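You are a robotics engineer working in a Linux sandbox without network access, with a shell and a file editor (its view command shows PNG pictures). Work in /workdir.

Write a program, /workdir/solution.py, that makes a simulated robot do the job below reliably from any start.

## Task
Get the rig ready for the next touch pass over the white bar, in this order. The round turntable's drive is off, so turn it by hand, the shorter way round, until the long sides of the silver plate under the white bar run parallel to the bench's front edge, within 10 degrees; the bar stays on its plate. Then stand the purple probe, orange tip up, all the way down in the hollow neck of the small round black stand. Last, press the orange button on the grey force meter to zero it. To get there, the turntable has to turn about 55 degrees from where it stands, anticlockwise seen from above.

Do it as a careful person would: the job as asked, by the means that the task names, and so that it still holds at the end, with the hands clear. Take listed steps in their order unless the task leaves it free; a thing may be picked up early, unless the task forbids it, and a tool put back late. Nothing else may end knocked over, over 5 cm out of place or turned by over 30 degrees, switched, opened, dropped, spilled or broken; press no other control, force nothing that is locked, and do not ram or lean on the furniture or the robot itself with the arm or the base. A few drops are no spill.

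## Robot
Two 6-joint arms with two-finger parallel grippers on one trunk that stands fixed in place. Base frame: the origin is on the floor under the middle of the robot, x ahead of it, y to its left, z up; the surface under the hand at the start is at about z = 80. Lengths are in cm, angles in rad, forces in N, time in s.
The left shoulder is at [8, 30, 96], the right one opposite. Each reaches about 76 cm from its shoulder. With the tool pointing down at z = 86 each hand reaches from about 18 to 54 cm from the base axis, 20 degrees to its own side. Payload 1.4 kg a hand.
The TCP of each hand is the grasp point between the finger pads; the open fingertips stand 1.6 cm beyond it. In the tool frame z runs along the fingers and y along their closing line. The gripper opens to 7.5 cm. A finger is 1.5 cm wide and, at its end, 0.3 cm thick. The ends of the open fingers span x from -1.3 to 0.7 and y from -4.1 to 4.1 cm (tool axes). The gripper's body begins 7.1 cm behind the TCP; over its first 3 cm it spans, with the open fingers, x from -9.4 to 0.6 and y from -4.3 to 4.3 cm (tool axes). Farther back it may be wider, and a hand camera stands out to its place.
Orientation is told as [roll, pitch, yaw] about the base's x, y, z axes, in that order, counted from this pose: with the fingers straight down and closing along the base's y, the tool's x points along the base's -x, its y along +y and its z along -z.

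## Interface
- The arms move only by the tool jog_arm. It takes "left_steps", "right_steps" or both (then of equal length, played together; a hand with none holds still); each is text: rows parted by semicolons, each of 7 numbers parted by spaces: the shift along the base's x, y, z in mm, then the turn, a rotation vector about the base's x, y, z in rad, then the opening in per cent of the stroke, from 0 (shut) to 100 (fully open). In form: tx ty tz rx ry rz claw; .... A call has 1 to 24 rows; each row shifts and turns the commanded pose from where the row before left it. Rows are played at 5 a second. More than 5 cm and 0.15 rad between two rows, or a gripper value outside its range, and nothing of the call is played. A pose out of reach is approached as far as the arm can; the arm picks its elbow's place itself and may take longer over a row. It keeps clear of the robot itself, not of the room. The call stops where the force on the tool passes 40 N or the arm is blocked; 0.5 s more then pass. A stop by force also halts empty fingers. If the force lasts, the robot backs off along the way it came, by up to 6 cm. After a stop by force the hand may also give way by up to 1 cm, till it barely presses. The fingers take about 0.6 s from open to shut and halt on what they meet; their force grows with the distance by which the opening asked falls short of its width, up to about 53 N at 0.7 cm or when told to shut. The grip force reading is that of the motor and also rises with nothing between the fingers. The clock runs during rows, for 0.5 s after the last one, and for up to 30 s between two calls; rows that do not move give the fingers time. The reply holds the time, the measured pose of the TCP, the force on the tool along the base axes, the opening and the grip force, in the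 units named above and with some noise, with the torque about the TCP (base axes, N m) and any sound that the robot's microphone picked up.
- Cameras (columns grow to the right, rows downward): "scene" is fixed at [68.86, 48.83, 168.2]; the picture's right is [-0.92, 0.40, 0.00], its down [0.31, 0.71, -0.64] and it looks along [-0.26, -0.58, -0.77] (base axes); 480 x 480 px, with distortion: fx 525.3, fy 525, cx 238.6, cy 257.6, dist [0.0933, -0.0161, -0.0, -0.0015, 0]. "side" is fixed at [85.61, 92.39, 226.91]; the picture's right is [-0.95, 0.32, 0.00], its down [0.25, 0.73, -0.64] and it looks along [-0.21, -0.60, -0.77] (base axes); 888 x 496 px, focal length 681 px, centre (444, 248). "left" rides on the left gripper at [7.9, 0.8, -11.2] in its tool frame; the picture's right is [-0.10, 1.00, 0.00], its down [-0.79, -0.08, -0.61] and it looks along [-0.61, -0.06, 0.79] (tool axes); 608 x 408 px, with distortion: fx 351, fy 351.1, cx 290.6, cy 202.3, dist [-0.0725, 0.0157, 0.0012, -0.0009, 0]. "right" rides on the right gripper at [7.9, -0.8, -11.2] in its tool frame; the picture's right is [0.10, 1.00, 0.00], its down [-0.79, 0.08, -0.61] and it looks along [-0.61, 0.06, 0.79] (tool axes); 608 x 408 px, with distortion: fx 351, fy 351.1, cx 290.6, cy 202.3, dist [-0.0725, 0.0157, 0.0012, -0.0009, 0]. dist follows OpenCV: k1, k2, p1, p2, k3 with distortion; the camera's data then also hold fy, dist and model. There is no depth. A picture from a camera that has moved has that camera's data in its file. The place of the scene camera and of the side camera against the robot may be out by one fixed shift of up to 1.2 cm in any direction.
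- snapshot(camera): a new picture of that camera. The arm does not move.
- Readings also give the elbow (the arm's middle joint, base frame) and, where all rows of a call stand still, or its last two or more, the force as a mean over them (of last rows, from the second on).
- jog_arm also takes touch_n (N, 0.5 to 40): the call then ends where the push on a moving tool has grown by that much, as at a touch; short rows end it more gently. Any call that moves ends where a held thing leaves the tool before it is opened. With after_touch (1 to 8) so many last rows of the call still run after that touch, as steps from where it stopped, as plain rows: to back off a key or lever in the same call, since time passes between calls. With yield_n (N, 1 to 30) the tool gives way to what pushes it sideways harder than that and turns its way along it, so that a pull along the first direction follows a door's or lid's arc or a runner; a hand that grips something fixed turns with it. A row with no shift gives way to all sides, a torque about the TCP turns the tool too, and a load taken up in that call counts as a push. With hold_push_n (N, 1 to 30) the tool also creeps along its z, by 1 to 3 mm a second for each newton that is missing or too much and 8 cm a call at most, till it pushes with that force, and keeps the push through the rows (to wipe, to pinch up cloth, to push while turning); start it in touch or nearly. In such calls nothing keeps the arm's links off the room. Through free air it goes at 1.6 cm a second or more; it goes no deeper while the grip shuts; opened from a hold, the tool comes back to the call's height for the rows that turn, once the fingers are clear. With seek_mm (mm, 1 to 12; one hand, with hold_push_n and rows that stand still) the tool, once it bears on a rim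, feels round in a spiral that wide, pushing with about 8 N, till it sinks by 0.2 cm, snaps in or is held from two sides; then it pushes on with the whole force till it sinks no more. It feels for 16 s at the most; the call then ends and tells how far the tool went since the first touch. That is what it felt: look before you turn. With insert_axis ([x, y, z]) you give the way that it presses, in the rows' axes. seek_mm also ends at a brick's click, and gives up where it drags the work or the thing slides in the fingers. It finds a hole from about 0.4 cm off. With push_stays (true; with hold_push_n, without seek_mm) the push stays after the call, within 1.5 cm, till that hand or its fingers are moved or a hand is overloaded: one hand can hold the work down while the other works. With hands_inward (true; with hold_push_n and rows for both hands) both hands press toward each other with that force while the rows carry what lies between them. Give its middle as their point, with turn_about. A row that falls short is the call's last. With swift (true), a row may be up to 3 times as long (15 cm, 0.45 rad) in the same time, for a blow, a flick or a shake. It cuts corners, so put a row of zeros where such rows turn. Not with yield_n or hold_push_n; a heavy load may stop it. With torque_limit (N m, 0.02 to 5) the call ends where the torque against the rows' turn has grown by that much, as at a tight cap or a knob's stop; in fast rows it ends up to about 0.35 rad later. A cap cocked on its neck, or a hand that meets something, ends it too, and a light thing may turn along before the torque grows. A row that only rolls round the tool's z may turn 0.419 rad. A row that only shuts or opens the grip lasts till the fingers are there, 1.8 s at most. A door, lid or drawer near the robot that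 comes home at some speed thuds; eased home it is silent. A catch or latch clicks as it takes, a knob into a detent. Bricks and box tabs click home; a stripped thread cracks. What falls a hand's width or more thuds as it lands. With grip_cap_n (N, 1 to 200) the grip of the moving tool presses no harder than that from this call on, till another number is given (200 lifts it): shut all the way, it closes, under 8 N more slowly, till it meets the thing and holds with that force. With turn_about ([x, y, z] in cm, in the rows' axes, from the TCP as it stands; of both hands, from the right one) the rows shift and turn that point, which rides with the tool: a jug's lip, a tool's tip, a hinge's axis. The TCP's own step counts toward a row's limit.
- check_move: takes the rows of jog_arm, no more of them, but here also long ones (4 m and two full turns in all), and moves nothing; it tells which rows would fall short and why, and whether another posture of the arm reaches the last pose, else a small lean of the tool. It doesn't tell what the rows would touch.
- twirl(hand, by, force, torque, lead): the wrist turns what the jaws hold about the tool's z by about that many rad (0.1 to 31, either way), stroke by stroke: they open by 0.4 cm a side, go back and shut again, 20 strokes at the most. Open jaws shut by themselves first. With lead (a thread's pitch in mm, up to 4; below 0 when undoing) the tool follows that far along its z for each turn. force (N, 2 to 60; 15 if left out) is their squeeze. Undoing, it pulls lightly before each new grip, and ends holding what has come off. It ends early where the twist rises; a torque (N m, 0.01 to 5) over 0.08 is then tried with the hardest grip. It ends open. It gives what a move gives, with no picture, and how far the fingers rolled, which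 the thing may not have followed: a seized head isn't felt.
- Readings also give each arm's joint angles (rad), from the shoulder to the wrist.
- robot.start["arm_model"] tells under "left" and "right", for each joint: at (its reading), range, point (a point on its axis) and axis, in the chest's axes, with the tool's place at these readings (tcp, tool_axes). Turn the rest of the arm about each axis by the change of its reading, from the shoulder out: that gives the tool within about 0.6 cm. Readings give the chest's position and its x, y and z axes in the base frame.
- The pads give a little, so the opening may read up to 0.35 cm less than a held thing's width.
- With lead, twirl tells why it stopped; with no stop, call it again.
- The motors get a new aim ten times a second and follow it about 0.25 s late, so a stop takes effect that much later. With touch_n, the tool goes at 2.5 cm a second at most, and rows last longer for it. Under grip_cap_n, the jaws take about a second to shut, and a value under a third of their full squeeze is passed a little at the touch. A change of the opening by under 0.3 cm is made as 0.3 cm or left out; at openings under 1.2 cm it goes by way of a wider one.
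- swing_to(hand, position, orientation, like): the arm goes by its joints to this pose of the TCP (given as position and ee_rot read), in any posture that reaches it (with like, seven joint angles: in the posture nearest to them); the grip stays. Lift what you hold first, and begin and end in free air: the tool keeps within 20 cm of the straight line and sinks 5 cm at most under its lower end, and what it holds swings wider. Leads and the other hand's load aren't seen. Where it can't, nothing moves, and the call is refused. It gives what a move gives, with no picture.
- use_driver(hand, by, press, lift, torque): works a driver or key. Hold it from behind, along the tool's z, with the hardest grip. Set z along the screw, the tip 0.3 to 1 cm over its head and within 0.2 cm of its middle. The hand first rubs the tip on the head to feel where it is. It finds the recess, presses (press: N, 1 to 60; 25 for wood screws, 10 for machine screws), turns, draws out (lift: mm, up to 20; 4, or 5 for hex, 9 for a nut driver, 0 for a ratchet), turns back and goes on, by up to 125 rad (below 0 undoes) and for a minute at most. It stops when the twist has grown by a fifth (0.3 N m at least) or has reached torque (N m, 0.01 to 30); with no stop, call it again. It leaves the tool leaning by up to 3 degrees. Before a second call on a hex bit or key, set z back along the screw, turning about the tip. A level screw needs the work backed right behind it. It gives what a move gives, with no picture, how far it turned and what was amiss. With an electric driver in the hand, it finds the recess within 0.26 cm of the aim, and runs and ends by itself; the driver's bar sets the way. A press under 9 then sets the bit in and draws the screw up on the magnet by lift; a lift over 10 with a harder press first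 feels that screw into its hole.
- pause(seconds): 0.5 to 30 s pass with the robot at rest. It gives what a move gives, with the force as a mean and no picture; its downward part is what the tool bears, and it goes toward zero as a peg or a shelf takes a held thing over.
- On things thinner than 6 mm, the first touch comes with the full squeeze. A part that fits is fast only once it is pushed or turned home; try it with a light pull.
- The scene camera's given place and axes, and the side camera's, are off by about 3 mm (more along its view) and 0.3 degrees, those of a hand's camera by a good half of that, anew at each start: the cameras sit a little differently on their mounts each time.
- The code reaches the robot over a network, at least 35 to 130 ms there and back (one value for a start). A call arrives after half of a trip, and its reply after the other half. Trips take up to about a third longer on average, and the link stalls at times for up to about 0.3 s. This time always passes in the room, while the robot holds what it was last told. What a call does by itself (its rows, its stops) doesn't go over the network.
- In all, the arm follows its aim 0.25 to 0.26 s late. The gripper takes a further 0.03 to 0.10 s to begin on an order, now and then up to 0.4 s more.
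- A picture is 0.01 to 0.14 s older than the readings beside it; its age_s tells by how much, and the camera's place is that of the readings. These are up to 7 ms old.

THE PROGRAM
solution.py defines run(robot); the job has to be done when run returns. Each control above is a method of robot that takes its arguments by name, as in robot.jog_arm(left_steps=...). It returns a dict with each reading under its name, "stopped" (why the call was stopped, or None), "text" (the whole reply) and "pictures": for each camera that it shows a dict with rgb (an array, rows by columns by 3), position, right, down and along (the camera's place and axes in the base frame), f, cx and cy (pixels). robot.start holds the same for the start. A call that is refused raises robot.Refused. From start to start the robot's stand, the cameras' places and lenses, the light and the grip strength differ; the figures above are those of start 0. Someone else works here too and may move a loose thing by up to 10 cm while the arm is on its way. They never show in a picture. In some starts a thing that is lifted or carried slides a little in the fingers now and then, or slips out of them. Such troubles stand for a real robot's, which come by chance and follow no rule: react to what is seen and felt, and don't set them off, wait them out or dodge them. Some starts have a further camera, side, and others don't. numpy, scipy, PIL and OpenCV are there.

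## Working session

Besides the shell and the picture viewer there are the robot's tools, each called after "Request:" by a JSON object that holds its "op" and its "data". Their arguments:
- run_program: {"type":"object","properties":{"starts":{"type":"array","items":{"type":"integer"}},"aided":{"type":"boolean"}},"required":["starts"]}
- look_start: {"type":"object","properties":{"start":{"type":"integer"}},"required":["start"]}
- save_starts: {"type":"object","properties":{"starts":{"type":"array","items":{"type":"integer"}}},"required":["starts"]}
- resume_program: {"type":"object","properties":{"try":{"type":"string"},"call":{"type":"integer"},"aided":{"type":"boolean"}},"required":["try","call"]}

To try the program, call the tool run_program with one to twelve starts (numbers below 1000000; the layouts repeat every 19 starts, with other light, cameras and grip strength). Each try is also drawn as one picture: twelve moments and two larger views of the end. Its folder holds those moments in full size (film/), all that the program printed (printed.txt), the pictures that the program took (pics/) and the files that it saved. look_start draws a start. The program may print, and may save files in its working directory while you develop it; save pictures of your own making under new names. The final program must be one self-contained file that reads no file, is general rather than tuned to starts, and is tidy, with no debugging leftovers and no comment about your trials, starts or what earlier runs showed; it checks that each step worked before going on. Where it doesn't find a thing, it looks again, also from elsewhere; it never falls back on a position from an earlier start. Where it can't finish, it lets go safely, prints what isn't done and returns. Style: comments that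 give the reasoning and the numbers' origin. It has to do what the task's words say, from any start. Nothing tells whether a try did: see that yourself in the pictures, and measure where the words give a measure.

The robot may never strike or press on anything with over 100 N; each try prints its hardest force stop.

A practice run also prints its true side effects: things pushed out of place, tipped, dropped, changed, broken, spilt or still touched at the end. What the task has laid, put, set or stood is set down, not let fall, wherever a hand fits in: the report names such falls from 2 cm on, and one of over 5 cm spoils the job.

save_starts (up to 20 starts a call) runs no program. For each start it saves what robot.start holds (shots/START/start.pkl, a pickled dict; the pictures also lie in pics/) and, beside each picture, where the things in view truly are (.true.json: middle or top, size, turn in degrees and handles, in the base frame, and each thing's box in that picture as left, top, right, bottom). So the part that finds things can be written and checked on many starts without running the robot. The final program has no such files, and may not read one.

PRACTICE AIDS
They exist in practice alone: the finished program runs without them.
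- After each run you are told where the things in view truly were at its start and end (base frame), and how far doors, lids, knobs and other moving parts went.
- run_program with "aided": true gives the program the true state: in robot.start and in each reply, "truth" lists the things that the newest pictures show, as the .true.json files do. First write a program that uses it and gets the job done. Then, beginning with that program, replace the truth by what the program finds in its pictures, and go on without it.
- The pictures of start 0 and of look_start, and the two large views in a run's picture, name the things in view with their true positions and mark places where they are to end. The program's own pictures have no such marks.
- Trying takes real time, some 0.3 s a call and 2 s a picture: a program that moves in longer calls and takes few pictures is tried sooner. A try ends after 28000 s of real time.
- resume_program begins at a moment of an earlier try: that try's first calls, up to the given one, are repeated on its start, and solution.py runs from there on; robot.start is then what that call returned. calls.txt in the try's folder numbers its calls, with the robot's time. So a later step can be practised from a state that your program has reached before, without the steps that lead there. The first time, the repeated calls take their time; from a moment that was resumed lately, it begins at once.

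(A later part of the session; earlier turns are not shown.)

```bash
cd /workdir; mkdir -p dev; cat > dev/base.py <<'E'
import numpy as np, cv2, pickle, os
from scipy.spatial.transform import Rotation as Rot
np.set_printoptions(precision=2,suppress=True,linewidth=160)
X,Y,Z=np.eye(3)
DOWN=np.diag([-1.,1,-1])
SIDE={'left':1,'right':-1}
def unit(v):
    v=np.asarray(v,float); return v/np.linalg.norm(v)
def rot(v): return Rot.from_rotvec(v).as_matrix()
def rotvec(R): return Rot.from_matrix(R).as_rotvec()
def Rx(a): return rot(X*a)
def Ry(a): return rot(Y*a)
def Rz(a): return rot(Z*a)
rad=np.radians; deg=np.degrees
L1=26.4; L2=np.hypot(6,24.5); BETA=np.arctan2(6,24.5); L3=7.4; WT=np.array([4.4,0,16.625])
LO=np.array([-2.58,-1.535,0.035,-1.535,-1.535,-2.059]); HI=np.array([2.58,2.059,3.054,1.535,1.535,2.059])
def ik(h,p,R):
    W=p-R@WT-np.array([6,30*SIDE[h],96])
    az=np.arctan2(W[1],W[0]); A=Rz(-az)@R
    yaw=np.arcsin(np.clip(A[1,2],-1,1)); th=np.arctan2(A[0,2],A[2,2])%(2*np.pi)
    B=(Ry(th)@Rx(-yaw)).T@A
    roll=np.arctan2(B[1,0],B[0,0])
    u=np.hypot(W[0],W[1])-2-L3*np.sin(th); v=W[2]-L3*np.cos(th)
    c=(u*u+v*v-L1*L1-L2*L2)/(2*L1*L2)
    if abs(c)>1: return None
    e=np.arccos(c); q2=np.arctan2(u,v)-np.arctan2(L2*np.sin(e),L1+L2*c)
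    return np.array([az,q2,e+BETA,th-q2-e-BETA,yaw,roll])
def fk(h,q):
    R=Rz(q[0]); p=np.array([6,30.*SIDE[h],96])+R@[2,0,0]
    R=R@Ry(q[1]); p=p+R@[0,0,L1]
    R=R@Ry(q[2]); p=p+R@[-6,0,24.5]
    R=R@Ry(q[3]); p=p+R@[0,0,L3]
    R=R@Rx(-q[4])@Rz(q[5])
    return p+R@WT,R
def margin(q):
    if q is None: return -9
    m=np.minimum(q-LO,HI-q); m[2]=min(m[2],q[2]-BETA-0.25)
    return m.min()
def tool(heading,tilt,roll=0):
    "fingers lean by tilt from straight down toward heading"
    return Rz(heading)@Ry(-tilt)@DOWN@Rz(roll)
def pose(r,h):
    return np.array(r[h+'_position'],float),Rot.from_euler('xyz',r[h+'_ee_rot']).as_matrix()@DOWN
CAM={'left':np.array([7.9,0.8,-11.2]),'right':np.array([7.9,-0.8,-11.2])}
class Rob:
    def __init__(s,robot):
        s.robot=robot; s.r=robot.start; s.n=0; s.claw={'left':100,'right':100}
    def pose(s,h): return pose(s.r,h)
    def rows(s,h,path,**kw):
        p,R=s.pose(h); rows=[]
        for p2,R2 in path:
            rows.append(' '.join('%.4f'%v for v in [*(10*(p2-p)),*rotvec(R2@R.T),s.claw[h]])); p,R=p2,R2
        for i in range(0,len(rows),24):
            s.r=s.robot.jog_arm(**{h+'_steps':';'.join(rows[i:i+24])},**kw)
            if s.r['stopped']: print('STOP',s.r['stopped']); return False
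        return True
    def line(s,h,p2,R2=None,step=2.5,**kw):
        p,R=s.pose(h); R2=R if R2 is None else R2; p2=np.array(p2,float); w=rotvec(R2@R.T)
        n=int(max(1,np.ceil(np.linalg.norm(p2-p)/step),np.ceil(np.linalg.norm(w)/.12)))
        return s.rows(h,[(p+(p2-p)*k/n,rot(w*k/n)@R) for k in range(1,n+1)],**kw)
    def joint(s,h,p2,R2):
        q=ik(h,*s.pose(h)); q2=ik(h,np.array(p2,float),R2)
        assert margin(q2)>0,(q2,margin(q2))
        n=1
        while True:
            path=[fk(h,q+(q2-q)*k/n) for k in range(n+1)]
            if all(np.linalg.norm(a[0]-b[0])<3.5 and np.linalg.norm(rotvec(a[1]@b[1].T))<.13 for a,b in zip(path,path[1:])): break
            n+=1
        return s.rows(h,path[1:])
    def settle(s,h,p2,R2,tol=.15,n=4):
        for _ in range(n):
            p,R=s.pose(h)
            if np.linalg.norm(p-p2)<tol and np.linalg.norm(rotvec(R2@R.T))<.012: break
            s.line(h,p2,R2)
    def grip(s,h,c,n=3,**kw):
        s.claw[h]=c; s.r=s.robot.jog_arm(**{h+'_steps':';'.join(['0 0 0 0 0 0 %f'%c]*n)},**kw)
    def snap(s,cam,tag=''):
        r=s.robot.snapshot(camera=cam); pic=r['pictures'][cam]
        pickle.dump(dict(pic=pic,cam=cam,read={k:v for k,v in s.r.items() if k not in('pictures','text')},truth=r.get('truth'),tag=tag),open('s%03d_%s_%s.pkl'%(s.n,cam,tag),'wb')); s.n+=1
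        return pic
    def show(s,tag,h):
        r=s.r; print(tag,r['t'],r[h+'_position'],r[h+'_ee_rot'],'F',r[h+'_contact_force'],'T',r[h+'_wrist_torque'],'w',r[h+'_width'],r[h+'_finger_force'],r['stopped'])
def truth(r): return {t['name']:t for t in r['truth']}
E
cat > dev/t1.py <<'E'
import sys; sys.path.insert(0,'/workdir/dev')
from base import *
s=pickle.load(open('/workdir/shots/0/start.pkl','rb'))
for h in SIDE:
    q=ik(h,*pose(s,h)); print(np.round(q,3).tolist(),s[h+'_joint angles'],fk(h,q)[0])
q=np.array([.3,.5,1.4,.3,-.7,1.1]); print(ik('left',*fk('left',q)))
# probe options
for lay,(dx,dy) in enumerate([(0,0),(-5,10),(0,5),(-5,5)]):
  butt=np.array([50+dx,10+dy,80.8]); d=-X; stand=np.array([50+dx,-10+dy,80.8])
  print('layout',lay)
  for h in SIDE:
    for opt,sg in (('A',1),('B',-1)):
      out=[]
      for a in (0,15,25,35):
        # tip direction in tool frame
        dt=np.array([sg*np.cos(rad(a)),0,-np.sin(rad(a))]); nt=np.array([sg*np.sin(rad(a)),0,np.cos(rad(a))])
        T=np.c_[dt,np.cross(nt,dt),nt]
        best=[]
        for lean in (0,-15,15,-30,30):
            n=rot(d*rad(lean))@(-Z)
            R=np.c_[d,np.cross(n,d),n]@T.T
            best.append(margin(ik(h,butt+7*d,R)))
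        ms=[]
        for hd in range(-180,180,5):
            n=Rz(rad(hd))@X
            R=np.c_[Z,np.cross(n,Z),n]@T.T
            ms.append((min(margin(ik(h,stand+Z*z,R)) for z in (7,10,14)),hd))
        out.append('a%d pick %.2f(%.2f) ins %.2f@%d'%(a,best[0],max(best),*max(ms)))
      print('  ',h,opt,' | '.join(out))
E
python3 dev/t1.py
```

```text
[0.005, 0.466, 1.626, 1.039, 0.007, 0.005] [-0.005, 0.466, 0.0, 1.627, 1.038, 1.578, -0.003] [39.96 30.31 88.53]
[0.005, 0.469, 1.626, 1.045, 0.007, -0.005] [0.003, 0.468, 0.0, 1.627, 1.044, 1.564, -0.005] [ 39.77 -29.75  88.44]
[ 0.3  0.5  1.4  0.3 -0.7  1.1]
layout 0
   left A a0 pick 0.54(0.89) ins -1.08@30 | a15 pick 0.92(1.13) ins 0.10@25 | a25 pick 1.17(1.17) ins 0.06@-105 | a35 pick 1.01(1.01) ins 0.03@20
   left B a0 pick -0.53(-0.30) ins 0.47@-85 | a15 pick -0.49(-0.33) ins 0.92@-70 | a25 pick -0.47(-0.39) ins 1.13@-35 | a35 pick -0.48(-0.35) ins 0.89@-40
   right A a0 pick -9.00(0.50) ins -1.08@90 | a15 pick -9.00(0.92) ins 0.23@90 | a25 pick 0.37(1.11) ins 0.40@95 | a35 pick 0.66(1.14) ins 0.46@-45
   right B a0 pick -0.20(-0.20) ins 0.24@-30 | a15 pick -0.15(-0.11) ins 0.74@-10 | a25 pick -0.13(-0.07) ins 0.90@-5 | a35 pick -0.14(-0.04) ins 1.03@50
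layout 1
   left A a0 pick 0.76(0.90) ins -1.08@30 | a15 pick 0.96(0.98) ins 0.23@35 | a25 pick 0.77(0.88) ins 0.39@30 | a35 pick 0.59(0.81) ins 0.39@30
   left B a0 pick -0.73(-0.43) ins 0.25@15 | a15 pick -0.69(-0.48) ins 0.75@-5 | a25 pick -0.67(-0.55) ins 0.93@-10 | a35 pick -0.67(-0.58) ins 1.05@-15
   right A a0 pick -9.00(0.12) ins -1.08@105 | a15 pick -9.00(0.64) ins 0.23@-35 | a25 pick -9.00(0.82) ins 0.39@-30 | a35 pick -9.00(0.95) ins 0.39@-30
   right B a0 pick -9.00(-0.03) ins 0.25@-15 | a15 pick -9.00(0.06) ins 0.75@5 | a25 pick 0.01(0.09) ins 0.93@10 | a35 pick 0.06(0.12) ins 1.05@15
layout 2
   left A a0 pick 0.60(0.84) ins -1.08@30 | a15 pick 0.99(1.14) ins 0.23@30 | a25 pick 1.08(1.08) ins 0.24@-105 | a35 pick 0.89(1.01) ins 0.23@-105
   left B a0 pick -0.65(-0.39) ins 0.42@10 | a15 pick -0.61(-0.45) ins 0.84@-10 | a25 pick -0.60(-0.52) ins 1.11@-20 | a35 pick -0.61(-0.47) ins 1.09@-40
   right A a0 pick -9.00(0.05) ins -1.08@100 | a15 pick -9.00(0.66) ins 0.23@-40 | a25 pick -9.00(0.88) ins 0.40@-40 | a35 pick 0.16(1.04) ins 0.43@-40
   right B a0 pick -9.00(-0.17) ins 0.27@80 | a15 pick -0.09(-0.06) ins 0.75@-5 | a25 pick -0.08(-0.02) ins 0.97@55 | a35 pick -0.09(0.00) ins 1.10@50
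layout 3
   left A a0 pick 0.73(0.97) ins -1.08@25 | a15 pick 1.05(1.05) ins 0.23@-110 | a25 pick 0.87(1.02) ins 0.36@-110 | a35 pick 0.70(0.84) ins 0.37@-110
   left B a0 pick -0.58(-0.31) ins 0.33@10 | a15 pick -0.53(-0.34) ins 0.80@-10 | a25 pick -0.51(-0.39) ins 1.04@-65 | a35 pick -0.51(-0.40) ins 1.18@-60
   right A a0 pick -9.00(0.58) ins -0.99@105 | a15 pick -9.00(0.93) ins 0.24@-40 | a25 pick 0.17(1.06) ins 0.41@105 | a35 pick 0.48(1.03) ins 0.43@-35
   right B a0 pick -0.14(-0.09) ins 0.18@90 | a15 pick -0.01(0.01) ins 0.70@0 | a25 pick 0.01(0.05) ins 0.84@0 | a35 pick 0.02(0.08) ins 0.96@65
```

```bash
cd /workdir; cat > dev/mk.sh <<'E'
#!/bin/bash
# concatenates dev parts into solution.py
cd /workdir/dev; cat "$@" > ../solution.py
E
chmod +x dev/mk.sh; cat > dev/e1.py <<'E'
def run(robot):
    b=Rob(robot); T=truth(robot.start)
    st=np.array(T['probe stand well']['top']); o=st-[50,-10,0.8]; o[2]=0
    def go(h,p,R,tag,rel=True):
        p=np.array(p,float)+(o if rel else 0)
        print(tag,'margin',margin(ik(h,p,R)))
        b.joint(h,p,R); b.show(tag,h); b.settle(h,p,R); b.show(tag,h); b.snap(h,tag)
    b.line('left',[40,30,96]); b.line('right',[40,-30,96])
    go('left',[36,14,102],tool(rad(-25),rad(5)),'over',False)
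    go('left',[52,8,106],tool(rad(-20),rad(20)),'tt1')
    go('left',[62,6,106],tool(rad(-20),rad(35)),'tt2')
    go('left',[60,8,92],tool(rad(-30),rad(60)),'tt3')
    go('left',[60,10,91],tool(rad(-35),rad(85),rad(90)),'tt4')
    go('left',[60,10,91],tool(rad(-35),rad(85),rad(-90)),'tt5')
    go('left',[50,10,100],tool(rad(0),rad(30)),'pr0')
    go('left',[43,10,92],tool(rad(0),rad(30)),'pr1')
    go('left',[43,10,86],tool(rad(0),rad(30)),'pr2')
    go('left',[43,10,96],tool(rad(0),rad(10)),'pr3')
    go('left',[36,30,98],tool(rad(0),rad(10)),'park',False)
    go('right',[36,-14,102],tool(rad(25),rad(5)),'over',False)
    go('right',[46,-13,92],tool(rad(25),rad(15)),'st1')
    go('right',[55,-31,98],tool(rad(0),rad(25)),'bt1')
    go('right',[63,-31,93],tool(rad(0),rad(42)),'bt2')
    b.grip('right',0); b.snap('right','shut')
    b.snap('scene','end')
E
dev/mk.sh base.py e1.py; cd dev; python3 - <<'E'
from base import *
for o in ([0,0,0],[-5,10,0]):
  for h,p,R in [('left',[52,8,106],tool(rad(-20),rad(20))),('left',[62,6,106],tool(rad(-20),rad(35))),('left',[60,8,92],tool(rad(-30),rad(60))),('left',[60,10,91],tool(rad(-35),rad(85),rad(90))),('left',[43,10,96],tool(rad(0),rad(10))),('right',[55,-31,98],tool(rad(0),rad(25))),('right',[63,-31,93],tool(rad(0),rad(42))),('left',[36,14,102],tool(rad(-25),rad(5))),('right',[46,-13,92],tool(rad(25),rad(15)))]:
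    q=ik(h,np.array(p)+o,R); print(h,p,q,margin(q))
E
```

```text
left [52, 8, 106] None -9
left [62, 6, 106] None -9
left [60, 8, 92] [-0.35  0.59  1.63 -0.12 -0.15  0.09] 1.1382376052635663
left [60, 10, 91] [-0.36  0.77  2.08 -1.19 -0.25  1.59] 0.3405441042932045
left [43, 10, 96] [-0.48  0.61  1.09  1.29  0.08 -0.47] 0.2478727774193339
right [55, -31, 98] [-0.02  0.65  0.97  1.08  0.01 -0.02] 0.45397388188814114
right [63, -31, 93] [-0.02  0.7   1.2   0.51  0.01 -0.02] 0.7090890899979572
left [36, 14, 102] [-0.49  0.38  1.2   1.47  0.   -0.05] 0.06047156052020641
right [46, -13, 92] [ 0.4   0.57  1.31  1.    0.01 -0.03] 0.5383194632624724
left [52, 8, 106] [-0.28  0.58  0.74  1.48 -0.02  0.06] 0.05730085973937804
left [62, 6, 106] None -9
left [60, 8, 92] [-0.15  0.34  2.   -0.22 -0.32  0.19] 1.0522246154123542
left [60, 10, 91] [-0.12  0.64  2.42 -1.39 -0.48  1.62] 0.1435067703737507
left [43, 10, 96] [-0.29  0.25  1.61  1.12  0.05 -0.29] 0.4177159990481141
right [55, -31, 98] [ 0.22  0.46  1.27  0.98 -0.09  0.2 ] 0.5520042200379385
right [63, -31, 93] [ 0.2   0.53  1.47  0.41 -0.13  0.15] 0.9830079647620471
left [36, 14, 102] [-0.26  0.04  1.61  1.4  -0.02  0.18] 0.13344923754355253
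right [46, -13, 92] [ 0.66  0.61  1.25  1.02 -0.06  0.21] 0.5118456608239257
```

```bash
cd /workdir; sed -i "s/go('left',\[52,8,106\],tool(rad(-20),rad(20)),'tt1')/go('left',[52,8,104],tool(rad(-20),rad(30)),'tt1')/; s/go('left',\[62,6,106\],tool(rad(-20),rad(35)),'tt2')/go('left',[62,6,103],tool(rad(-20),rad(50)),'tt2')/" dev/e1.py; dev/mk.sh base.py e1.py; cd dev; python3 -c "
from base import *
print(margin(ik('left',np.array([52,8,104]),tool(rad(-20),rad(30)))),margin(ik('left',np.array([62,6,103]),tool(rad(-20),rad(50)))))"
```

```text
-0.016216757881973853 0.17244808241121046
```

Request:
{"op": "run_program", "data": {"starts": [0], "aided": true}}

```text
start 0: the program crashed; ended at 7 s after 8 calls; force stops 0; side effects: none; picture: runs/003_start0/film.png
truly, at the start (base frame, cm): turntable middle [80.2, -0.3, 90.9], turned to 35.0 degrees (shut 0.0, open 90.0); touch probe middle [43.6, 10.0, 80.8], turned -90.0 degrees; probe stand well top [50.0, -10.0, 80.8], turned -90.0 degrees; tare button middle [67.5, -31.3, 85.2], slid to -0.0 (shut 0.0, open 0.4); rubber tip middle [37.1, 10.0, 80.8], turned -90.0 degrees; probe stand middle [50.0, -10.0, 82.7], turned -90.0 degrees; minus jog button middle [64.2, 31.3, 85.6], slid to -0.0 (shut 0.0, open 0.4); log button middle [63.7, -33.5, 85.2], slid to -0.0 (shut 0.0, open 0.4); plus jog button middle [64.2, 27.3, 85.6], slid to -0.0 (shut 0.0, open 0.4); sweep button middle [64.2, 35.7, 85.6], slid to -0.0 (shut 0.0, open 0.4); home button middle [64.2, 39.7, 85.6], slid to -0.0 (shut 0.0, open 0.4); meter switch middle [66.3, -26.7, 85.7], turned to 60.0 degrees (shut 0.0, open 60.0); go button middle [64.2, 43.7, 85.6], slid to -0.0 (shut 0.0, open 0.4); clear button middle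 [67.5, -35.7, 85.2], slid to -0.0 (shut 0.0, open 0.4); unit dial middle [66.3, -40.3, 85.7], turned to -40.0 degrees (shut -40.0, open 40.0); stop knob middle [69.3, 24.9, 87.9], slid to 0.0 (shut 0.0, open 0.8)
truly, at the end (base frame, cm): turntable middle [80.2, -0.3, 90.9], turned to 35.0 degrees (shut 0.0, open 90.0); touch probe middle [43.6, 10.0, 80.8], turned -90.0 degrees; probe stand well top [50.0, -10.0, 80.8], turned -90.0 degrees; tare button middle [67.5, -31.3, 85.2], slid to -0.0 (shut 0.0, open 0.4); rubber tip middle [37.1, 10.0, 80.8], turned -90.0 degrees; log button middle [63.7, -33.5, 85.2], slid to -0.0 (shut 0.0, open 0.4); probe stand middle [50.0, -10.0, 82.7], turned -90.0 degrees; meter switch middle [66.3, -26.7, 85.7], turned to 60.0 degrees (shut 0.0, open 60.0); unit dial middle [66.3, -40.3, 85.7], turned to -40.0 degrees (shut -40.0, open 40.0); clear button middle [67.5, -35.7, 85.2], slid to -0.0 (shut 0.0, open 0.4); plus jog button middle [64.2, 27.3, 85.6], slid to -0.0 (shut 0.0, open 0.4); 20 g test weight middle [64.0, -51.3, 81.9], turned -90.0 degrees; minus jog button middle [64.2, 31.3, 85.6], slid to -0.0 (shut 0.0, open 0.4); 50 g test weight middle [64.0, -54.1, 82.2], turned -90.0 degrees; stop knob middle [69.3, 24.9, 87.9], slid to 0.0 (shut 0.0, open 0.8); sweep button middle [64.2, 35.7, 85.6], slid to -0.0 (shut 0.0, open 0.4)
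truly, parts that move: turntable turns from 0 (shut) to 90 (open) degrees: 35 at the start, 35 to 35 on the way, 35 at the end; tare button slides from 0 (shut) to 4 (open) mm: -0 at the start, -0 to -0 on the way, -0 at the end; minus jog button slides from 0 (shut) to 4 (open) mm: -0 at the start, -0 to -0 on the way, -0 at the end; log button slides from 0 (shut) to 4 (open) mm: -0 at the start, -0 to -0 on the way, -0 at the end; plus jog button slides from 0 (shut) to 4 (open) mm: -0 at the start, -0 to -0 on the way, -0 at the end; sweep button slides from 0 (shut) to 4 (open) mm: -0 at the start, -0 to -0 on the way, -0 at the end; home button slides from 0 (shut) to 4 (open) mm: -0 at the start, -0 to -0 on the way, -0 at the end; meter switch turns from 0 (shut) to 60 (open) degrees: 60 at the start, 60 to 60 on the way, 60 at the end
over margin 0.06047156052020641
over 4.3 [36.15, 13.71, 102.14] [-0.005, -0.089, -0.435] F [3.1, -1.0, -0.5] T [-0.03, 0.0, -0.04] w 7.5 0.0 None
over 7.3 [35.92, 14.0, 102.13] [0.0, -0.092, -0.435] F [-3.0, 2.2, -2.5] T [-0.02, 0.06, 0.01] w 7.5 0.1 None
tt1 margin -0.016216757881973853
Traceback (most recent call last):
  File "solution.py", line 93, in run
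    go('left',[52,8,104],tool(rad(-20),rad(30)),'tt1')
    ~~^^^^^^^^^^^^^^^^^^^^^^^^^^^^^^^^^^^^^^^^^^^^^^^^
  File "solution.py", line 90, in go
    b.joint(h,p,R); b.show(tag,h); b.settle(h,p,R); b.show(tag,h); b.snap(h,tag)
    ~~~~~~~^^^^^^^
  File "solution.py", line 63, in joint
    assert margin(q2)>0,(q2,margin(q2))
           ^^^^^^^^^^^^
AssertionError: (array([-0.46,  0.81,  0.47,  1.34,  0.05, -0.09]), np.float64(-0.016216757881973853))
```

```bash
cd /workdir; sed -i "s/go('left',\[52,8,104\],tool(rad(-20),rad(30)),'tt1')/go('left',[52,8,103],tool(rad(-20),rad(35)),'tt1')/" dev/e1.py; dev/mk.sh base.py e1.py; cd dev; python3 -c "
from base import *
print(margin(ik('left',np.array([52,8,103]),tool(rad(-20),rad(35)))),margin(ik('left',np.array([50,10,100]),tool(0,rad(30)))),margin(ik('left',np.array([36,30,98]),tool(0,rad(10)))))"
```

```text
0.43582806810054653 0.48530199185359435 0.37145252812265017
```

Request:
{"op": "run_program", "data": {"starts": [0], "aided": true}}

```text
start 0: the program ran to its end; ended at 65 s after 75 calls; force stops 0; side effects: none; picture: runs/004_start0/film.png
truly, at the start (base frame, cm): turntable middle [80.2, -0.3, 90.9], turned to 35.0 degrees (shut 0.0, open 90.0); touch probe middle [43.6, 10.0, 80.8], turned -90.0 degrees; probe stand well top [50.0, -10.0, 80.8], turned -90.0 degrees; tare button middle [67.5, -31.3, 85.2], slid to -0.0 (shut 0.0, open 0.4); rubber tip middle [37.1, 10.0, 80.8], turned -90.0 degrees; probe stand middle [50.0, -10.0, 82.7], turned -90.0 degrees; minus jog button middle [64.2, 31.3, 85.6], slid to -0.0 (shut 0.0, open 0.4); log button middle [63.7, -33.5, 85.2], slid to -0.0 (shut 0.0, open 0.4); plus jog button middle [64.2, 27.3, 85.6], slid to -0.0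 (shut 0.0, open 0.4); sweep button middle [64.2, 35.7, 85.6], slid to -0.0 (shut 0.0, open 0.4); home button middle [64.2, 39.7, 85.6], slid to -0.0 (shut 0.0, open 0.4); meter switch middle [66.3, -26.7, 85.7], turned to 60.0 degrees (shut 0.0, open 60.0); go button middle [64.2, 43.7, 85.6], slid to -0.0 (shut 0.0, open 0.4); clear button middle [67.5, -35.7, 85.2], slid to -0.0 (shut 0.0, open 0.4); unit dial middle [66.3, -40.3, 85.7], turned to -40.0 degrees (shut -40.0, open 40.0); stop knob middle [69.3, 24.9, 87.9], slid to 0.0 (shut 0.0, open 0.8)
truly, at the end (base frame, cm): turntable middle [80.2, -0.3, 90.9], turned to 35.0 degrees (shut 0.0, open 90.0); touch probe middle [43.6, 10.0, 80.8], turned -90.0 degrees; probe stand well top [50.0, -10.0, 80.8], turned -90.0 degrees; tare button middle [67.5, -31.3, 85.2], slid to -0.0 (shut 0.0, open 0.4); log button middle [63.7, -33.5, 85.2], slid to -0.0 (shut 0.0, open 0.4); meter switch middle [66.3, -26.7, 85.7], turned to 60.0 degrees (shut 0.0, open 60.0); clear button middle [67.5, -35.7, 85.2], slid to -0.0 (shut 0.0, open 0.4); unit dial middle [66.3, -40.3, 85.7], turned to -40.0 degrees (shut -40.0, open 40.0); 50 g test weight middle [64.0, -54.1, 82.2], turned -90.0 degrees; rubber tip middle [37.1, 10.0, 80.8], turned -90.0 degrees; probe stand middle [50.0, -10.0, 82.7], turned -90.0 degrees; weight block middle [64.0, -56.9, 80.8], turned -90.0 degrees; 100 g test weight middle [64.0, -57.5, 82.6], turned -90.0 degrees; force meter cord middle [86.8, -43.9, 81.6]; minus jog button middle [64.2, 31.3, 85.6], slid to -0.0 (shut 0.0, open 0.4); plus jog button middle [64.2, 27.3, 85.6], slid to -0.0 (shut 0.0, open 0.4)
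truly, parts that move: turntable turns from 0 (shut) to 90 (open) degrees: 35 at the start, 35 to 35 on the way, 35 at the end; tare button slides from 0 (shut) to 4 (open) mm: -0 at the start, -0 to -0 on the way, -0 at the end; minus jog button slides from 0 (shut) to 4 (open) mm: -0 at the start, -0 to -0 on the way, -0 at the end; log button slides from 0 (shut) to 4 (open) mm: -0 at the start, -0 to -0 on the way, -0 at the end; plus jog button slides from 0 (shut) to 4 (open) mm: -0 at the start, -0 to -0 on the way, -0 at the end; sweep button slides from 0 (shut) to 4 (open) mm: -0 at the start, -0 to -0 on the way, -0 at the end; home button slides from 0 (shut) to 4 (open) mm: -0 at the start, -0 to -0 on the way, -0 at the end; meter switch turns from 0 (shut) to 60 (open) degrees: 60 at the start, 60 to 60 on the way, 60 at the end
13346496146
tt5 33.4 [59.78, 9.89, 91.69] [-1.491, -0.012, 0.965] F [-2.1, 0.5, 3.1] T [0.1, 0.06, 0.01] w 7.5 0.1 None
tt5 34.2 [60.02, 10.08, 90.99] [-1.482, -0.002, 0.958] F [-4.9, 0.0, 3.8] T [0.05, -0.04, 0.06] w 7.5 0.1 None
pr0 margin 0.48530199185359435
pr0 37.8 [50.16, 10.1, 98.7] [0.0, -0.504, 0.014] F [-3.2, 2.7, -4.6] T [-0.14, -0.06, 0.03] w 7.5 0.0 None
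pr0 38.5 [49.98, 9.96, 100.03] [0.002, -0.525, -0.002] F [-0.3, 0.7, -2.2] T [-0.1, -0.03, -0.01] w 7.5 0.2 None
pr1 margin 0.8936664306393485
pr1 39.9 [42.99, 9.99, 92.61] [0.0, -0.527, -0.007] F [7.0, -4.2, 1.4] T [0.01, 0.17, -0.09] w 7.5 0.1 None
pr1 41.4 [42.95, 9.96, 92.05] [0.0, -0.531, 0.0] F [-3.2, 3.6, -0.9] T [-0.09, -0.04, -0.1] w 7.5 0.0 None
pr2 margin 1.1167752668816837
pr2 42.5 [43.13, 9.99, 86.52] [-0.007, -0.537, 0.009] F [1.8, -2.6, 2.5] T [0.05, 0.09, -0.01] w 7.5 0.0 None
pr2 44.7 [43.0, 10.06, 85.89] [0.004, -0.518, -0.002] F [3.8, -2.7, 0.0] T [0.1, 0.08, 0.03] w 7.5 0.0 None
pr3 margin 0.2478727774193339
pr3 46.1 [43.01, 9.87, 96.54] [-0.012, -0.19, 0.003] F [-8.6, 3.6, -3.9] T [0.04, -0.11, 0.01] w 7.5 0.0 None
pr3 46.8 [43.02, 9.95, 95.97] [-0.002, -0.171, 0.001] F [-1.6, 0.8, -0.3] T [-0.02, 0.01, 0.01] w 7.5 0.0 None
park margin 0.37145252812265017
park 48.8 [36.19, 30.08, 97.51] [0.009, -0.154, 0.003] F [6.1, -0.6, 2.3] T [0.06, 0.05, 0.08] w 7.5 0.0 None
park 49.6 [35.99, 30.03, 97.97] [0.0, -0.176, -0.005] F [4.8, -0.8, 1.8] T [0.03, 0.06, 0.05] w 7.5 0.0 None
over margin 0.06047156052020641
over 51.4 [36.08, -13.99, 101.91] [0.003, -0.079, 0.447] F [1.0, -0.2, -2.2] T [0.08, -0.04, 0.0] w 7.5 0.1 None
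over 52.9 [35.95, -13.99, 102.05] [-0.002, -0.091, 0.433] F [4.6, 2.1, 2.3] T [0.04, 0.06, 0.03] w 7.5 0.0 None
st1 margin 0.5383194632624724
st1 54.5 [46.02, -13.11, 92.88] [0.0, -0.279, 0.426] F [-4.6, -0.3, 0.0] T [-0.06, 0.04, -0.11] w 7.5 0.0 None
st1 55.3 [45.97, -13.01, 92.01] [0.0, -0.264, 0.435] F [-0.5, 0.4, 1.1] T [-0.04, 0.09, -0.07] w 7.5 0.0 None
bt1 margin 0.45397388188814114
bt1 57.2 [54.93, -30.92, 97.67] [-0.009, -0.429, 0.017] F [-11.1, 0.1, -4.8] T [-0.02, -0.04, -0.04] w 7.5 0.1 None
bt1 59.5 [54.97, -31.0, 98.05] [0.002, -0.434, 0.0] F [-5.4, 0.3, -2.7] T [0.01, -0.03, 0.05] w 7.5 0.0 None
bt2 margin 0.7090890899979572
bt2 60.9 [62.98, -31.05, 93.84] [0.002, -0.742, -0.007] F [-6.0, -0.1, -0.5] T [-0.06, 0.06, 0.03] w 7.5 0.0 None
bt2 63.8 [62.81, -31.01, 92.77] [0.004, -0.724, -0.002] F [-5.1, 0.2, -3.1] T [0.04, -0.07, -0.02] w 7.5 0.3 None
```

```bash
cd /workdir; cat > dev/mont.py <<'E'
import sys,pickle,glob,cv2,numpy as np
def mont(ims,out,cols=3,scale=1.0,gamma=0.7):
    h=max(i.shape[0] for i in ims); w=max(i.shape[1] for i in ims)
    rows=(len(ims)+cols-1)//cols
    M=np.zeros((rows*h,cols*w,3),np.uint8)
    for k,i in enumerate(ims): M[k//cols*h:k//cols*h+i.shape[0],k%cols*w:k%cols*w+i.shape[1]]=i
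    M=(255*(M/255.)**gamma).astype(np.uint8)
    if scale!=1: M=cv2.resize(M,None,fx=scale,fy=scale,interpolation=cv2.INTER_AREA if scale<1 else cv2.INTER_CUBIC)
    cv2.imwrite(out,M[:,:,::-1])
if __name__=='__main__':
    ims=[]
    for f in sys.argv[3:]:
        d=pickle.load(open(f,'rb')); im=np.ascontiguousarray(d['pic']['rgb']).copy()
        cv2.putText(im,f.split('/')[-1][:-4],(5,15),0,.5,(0,255,0),1); ims.append(im)
    mont(ims,sys.argv[1],int(sys.argv[2]))
E
python3 dev/mont.py v/a.png 3 runs/004_start0/s00[0-5]*; python3 dev/mont.py v/b.png 3 runs/004_start0/s00[7-9]* runs/004_start0/s01[1-6]*; python3 -c "
import pickle
d=pickle.load(open('runs/004_start0/s000_left_over.pkl','rb')); print(d['truth'][:2]); print(d['pic'].keys())"
```

```text
[{'name': 'turntable', 'centre': [80.2, -0.3, 90.9], 'handles': [[74.3, 8.2, 90.7]], 'moves': 'turns', 'axis': [0.0, 0.0, 1.0], 'pivot': [80.0, 0.0, 91.0], 'now': 35.0, 'shut_open': [0.0, 90.0]}, {'name': 'touch probe', 'centre': [43.6, 10.0, 80.8], 'size': [1.6, 1.6, 12.8], 'yaw': -90.0, 'tilt': 90, 'foot_top_z': [80.0, 81.6]}]
dict_keys(['position', 'right', 'down', 'along', 'f', 'cx', 'cy', 'fy', 'dist', 'model', 'age_s', 'rgb'])
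```

View /workdir/v/a.png

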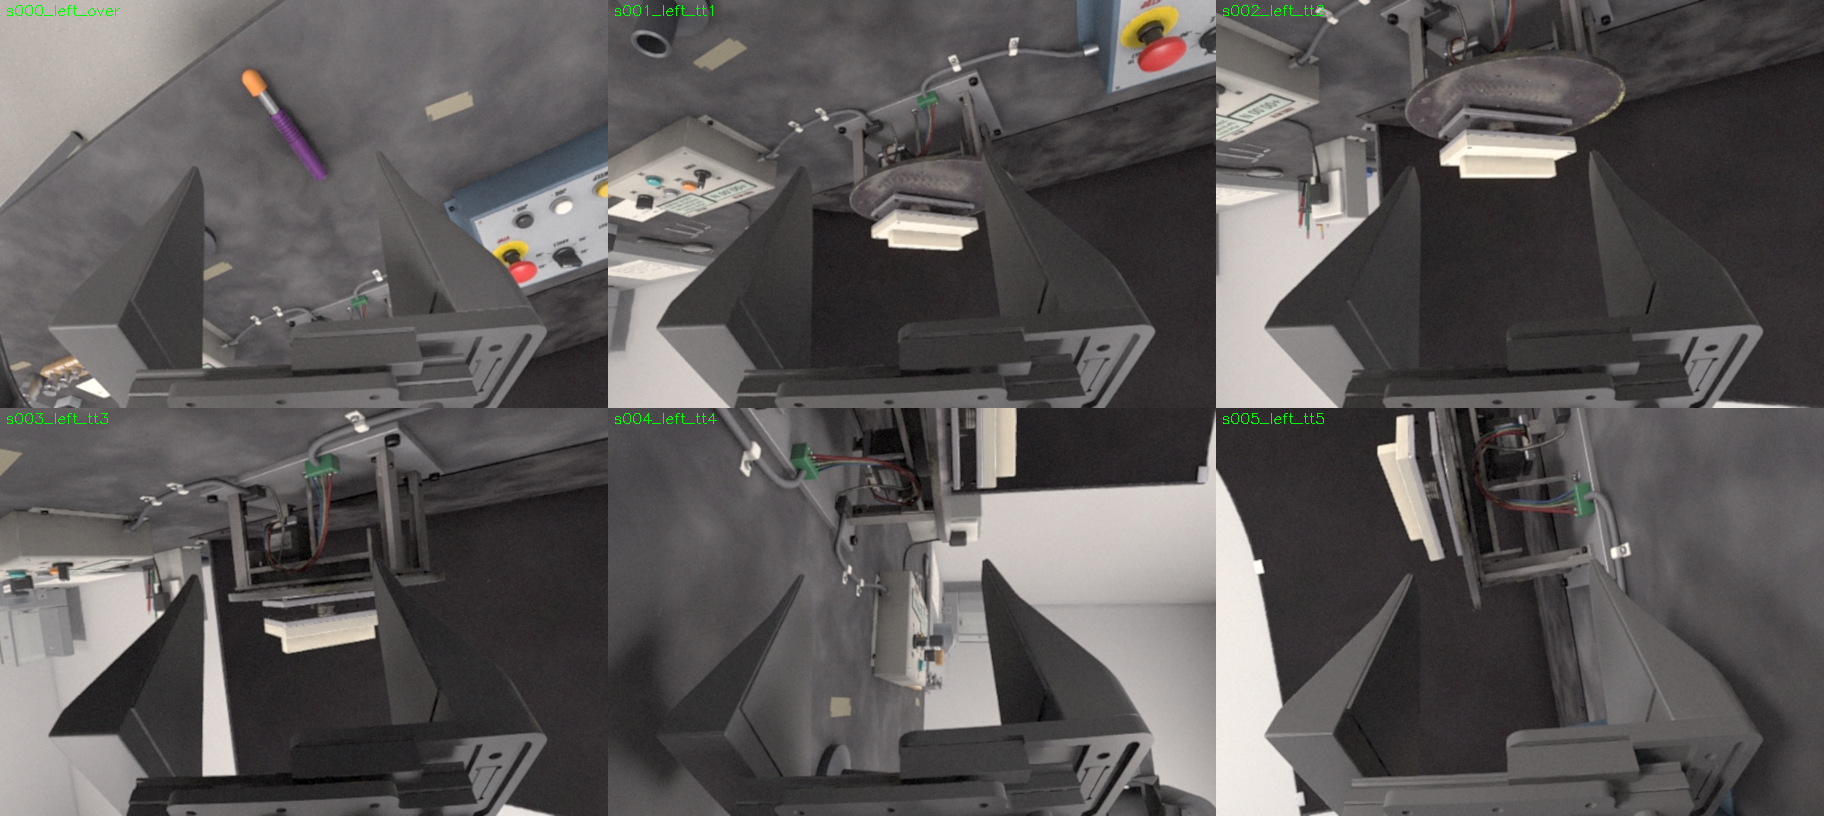

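View /workdir/v/b.png

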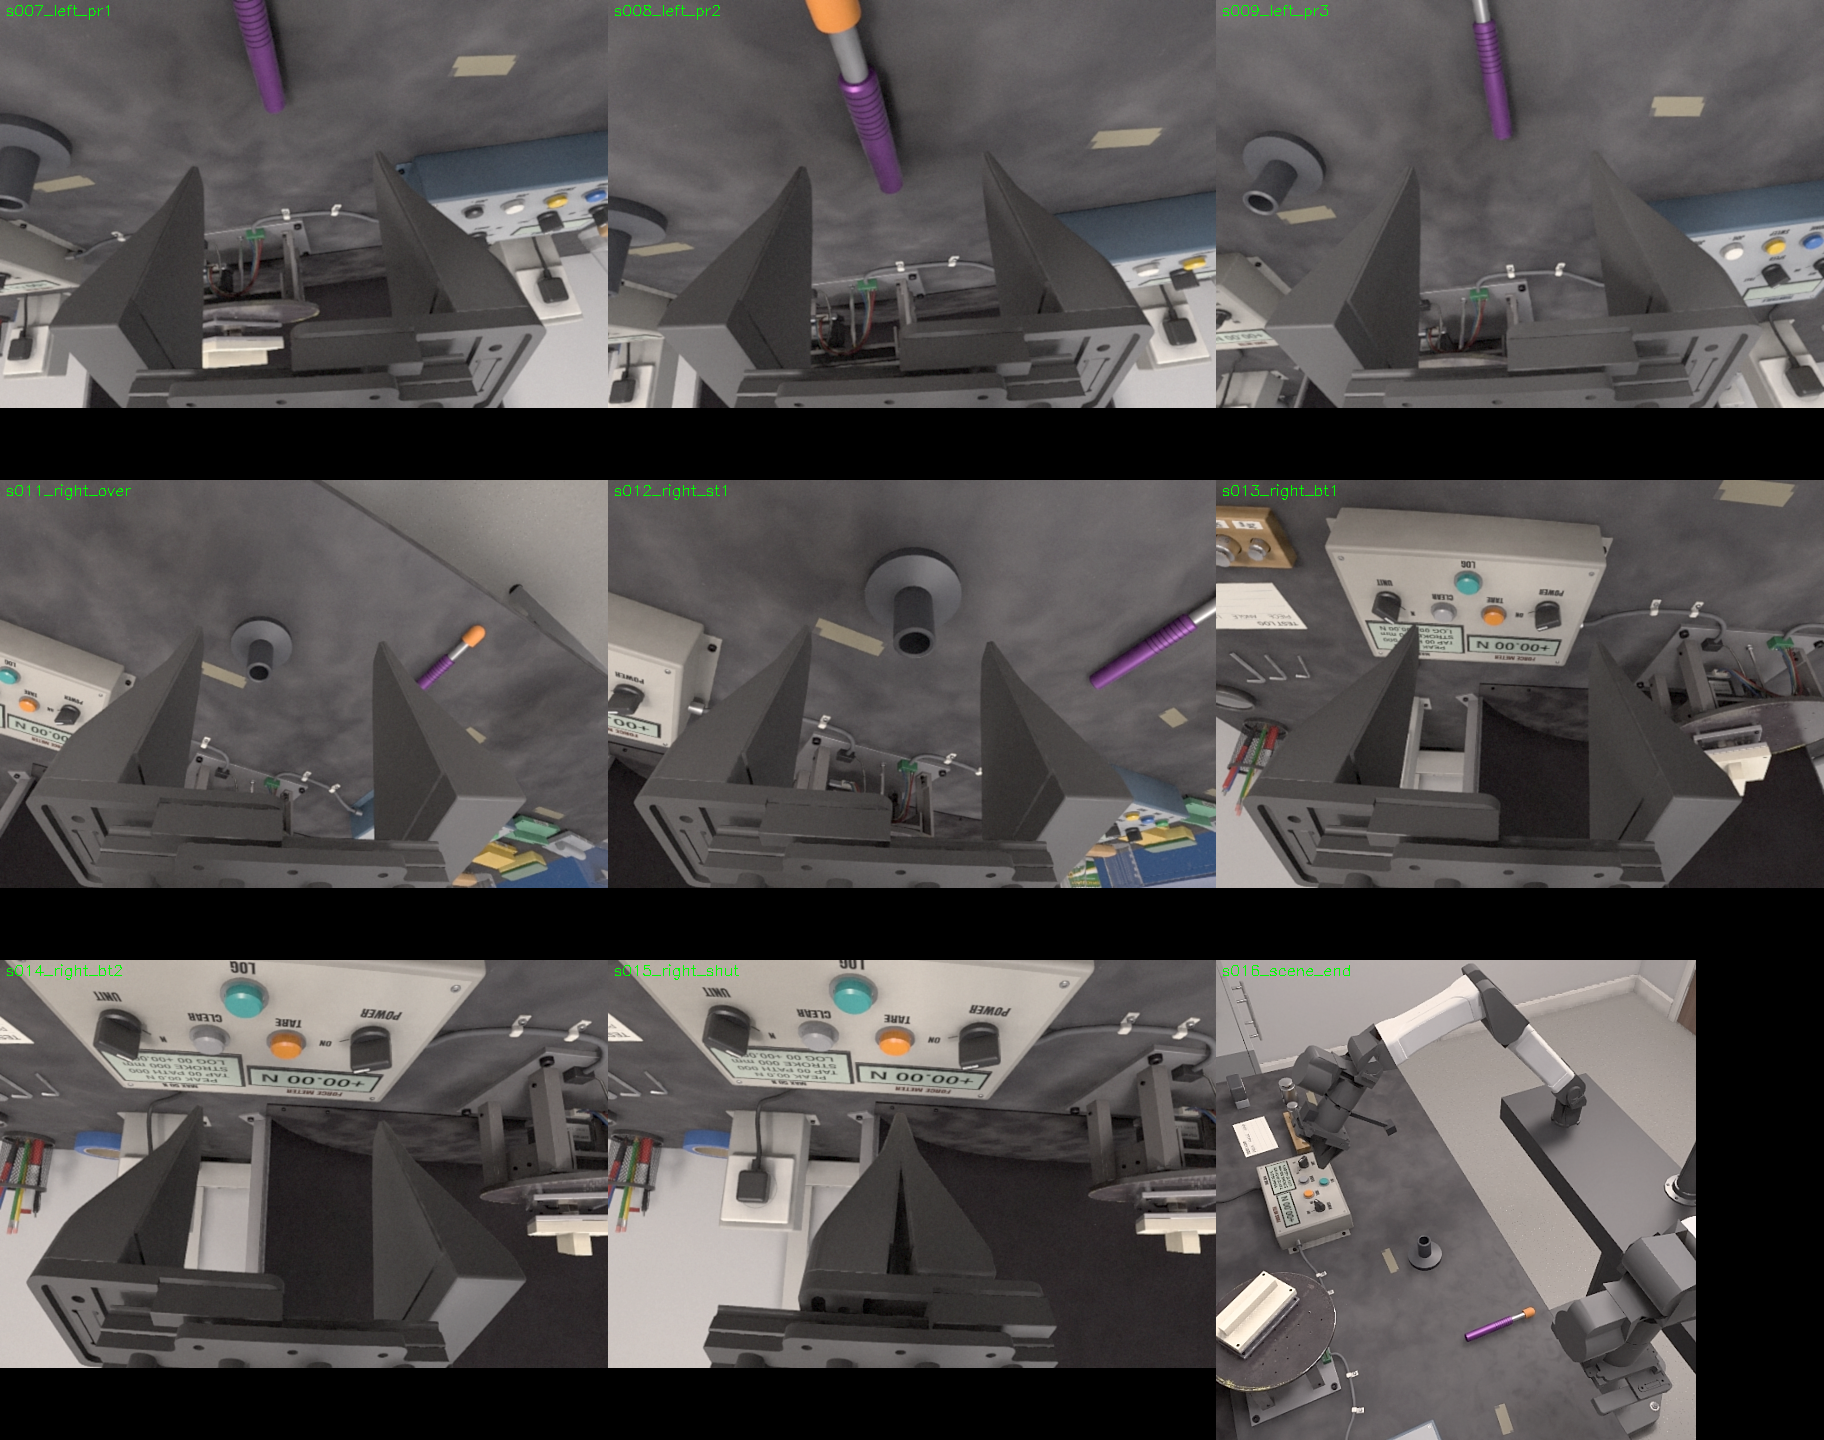

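```bash
cd /workdir; cat > dev/cam.py <<'E'
class Cam:
    def __init__(s,pic):
        s.rgb=np.asarray(pic['rgb']); s.p=np.array(pic['position'],float)
        u,_,vt=np.linalg.svd(np.c_[pic['right'],pic['down'],pic['along']]); s.R=u@vt
        s.K=np.array([[pic['f'],0,pic['cx']],[0,pic.get('fy',pic['f']),pic['cy']],[0,0,1.]])
        s.dist=np.array(pic.get('dist',np.zeros(5)),float)
    def proj(s,P):
        q=(np.asarray(P,float)-s.p)@s.R; x=q[...,0]/q[...,2]; y=q[...,1]/q[...,2]
        k1,k2,p1,p2,k3=s.dist; r2=x*x+y*y; g=1+r2*(k1+r2*(k2+r2*k3))
        return np.stack([s.K[0,0]*(x*g+2*p1*x*y+p2*(r2+2*x*x))+s.K[0,2],s.K[1,1]*(y*g+p1*(r2+2*y*y)+2*p2*x*y)+s.K[1,2]],-1)
    def ray(s,uv):
        uv=np.asarray(uv,float); n=cv2.undistortPoints(uv.reshape(-1,1,2),s.K,s.dist).reshape(uv.shape)
        d=np.concatenate([n,np.ones(n.shape[:-1]+(1,))],-1)@s.R.T
        return d/np.linalg.norm(d,axis=-1,keepdims=True)
    def plane(s,uv,z):
        d=s.ray(uv); return s.p+d*((z-s.p[2])/d[...,2])[...,None]
def circ(c,r,n=48):
    a=np.linspace(0,2*np.pi,n,endpoint=False); return np.array(c)+r*np.c_[np.cos(a),np.sin(a),0*a]
def dots(im,uv,col=(0,255,0),k=1,r=1):
    for u in np.reshape(uv,(-1,2)):
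        if np.all(np.abs(u)<5000): cv2.circle(im,(int(round((u[0]+.5)*k-.5)),int(round((u[1]+.5)*k-.5))),r,col,-1)
def load(f): return pickle.load(open(f,'rb'))
E
cat dev/base.py dev/cam.py > dev/lib0.py; cd dev; python3 - <<'E'
from lib0 import *
from mont import mont
import glob
ims=[]
for n,box in [(3,(200,0,480,270)),(5,(130,0,440,240)),(2,(170,0,450,200))]:
    d=load(glob.glob('../runs/004_start0/s%03d*'%n)[0]); im=d['pic']['rgb'][box[1]:box[3],box[0]:box[2]]
    ims.append(cv2.resize(im,None,fx=2,fy=2,interpolation=cv2.INTER_CUBIC)[:,:608])
for n in (0,2,5,11,12,14):
    d=load(glob.glob('../runs/004_start0/s%03d*'%n)[0]); c=Cam(d['pic']); im=c.rgb.copy()
    for P in [circ([80,0,91],11),circ([50,-10,80.8],3.4),circ([50,-10,85.5],1),circ([67.5,-31.3,85.6],.8,8),circ([63.7,-33.5,85.6],.8,8),np.linspace([36,10,80.8],[50,10,80.8],15),circ([69.3,24.9,88.3],1.5,8)]:
        dots(im,c.proj(P[(P-c.p)@c.R[:,2]>1]))
    ims.append(im)
mont(ims,'../v/a.png',3,gamma=.6)
E
```

```text
(no output)
```

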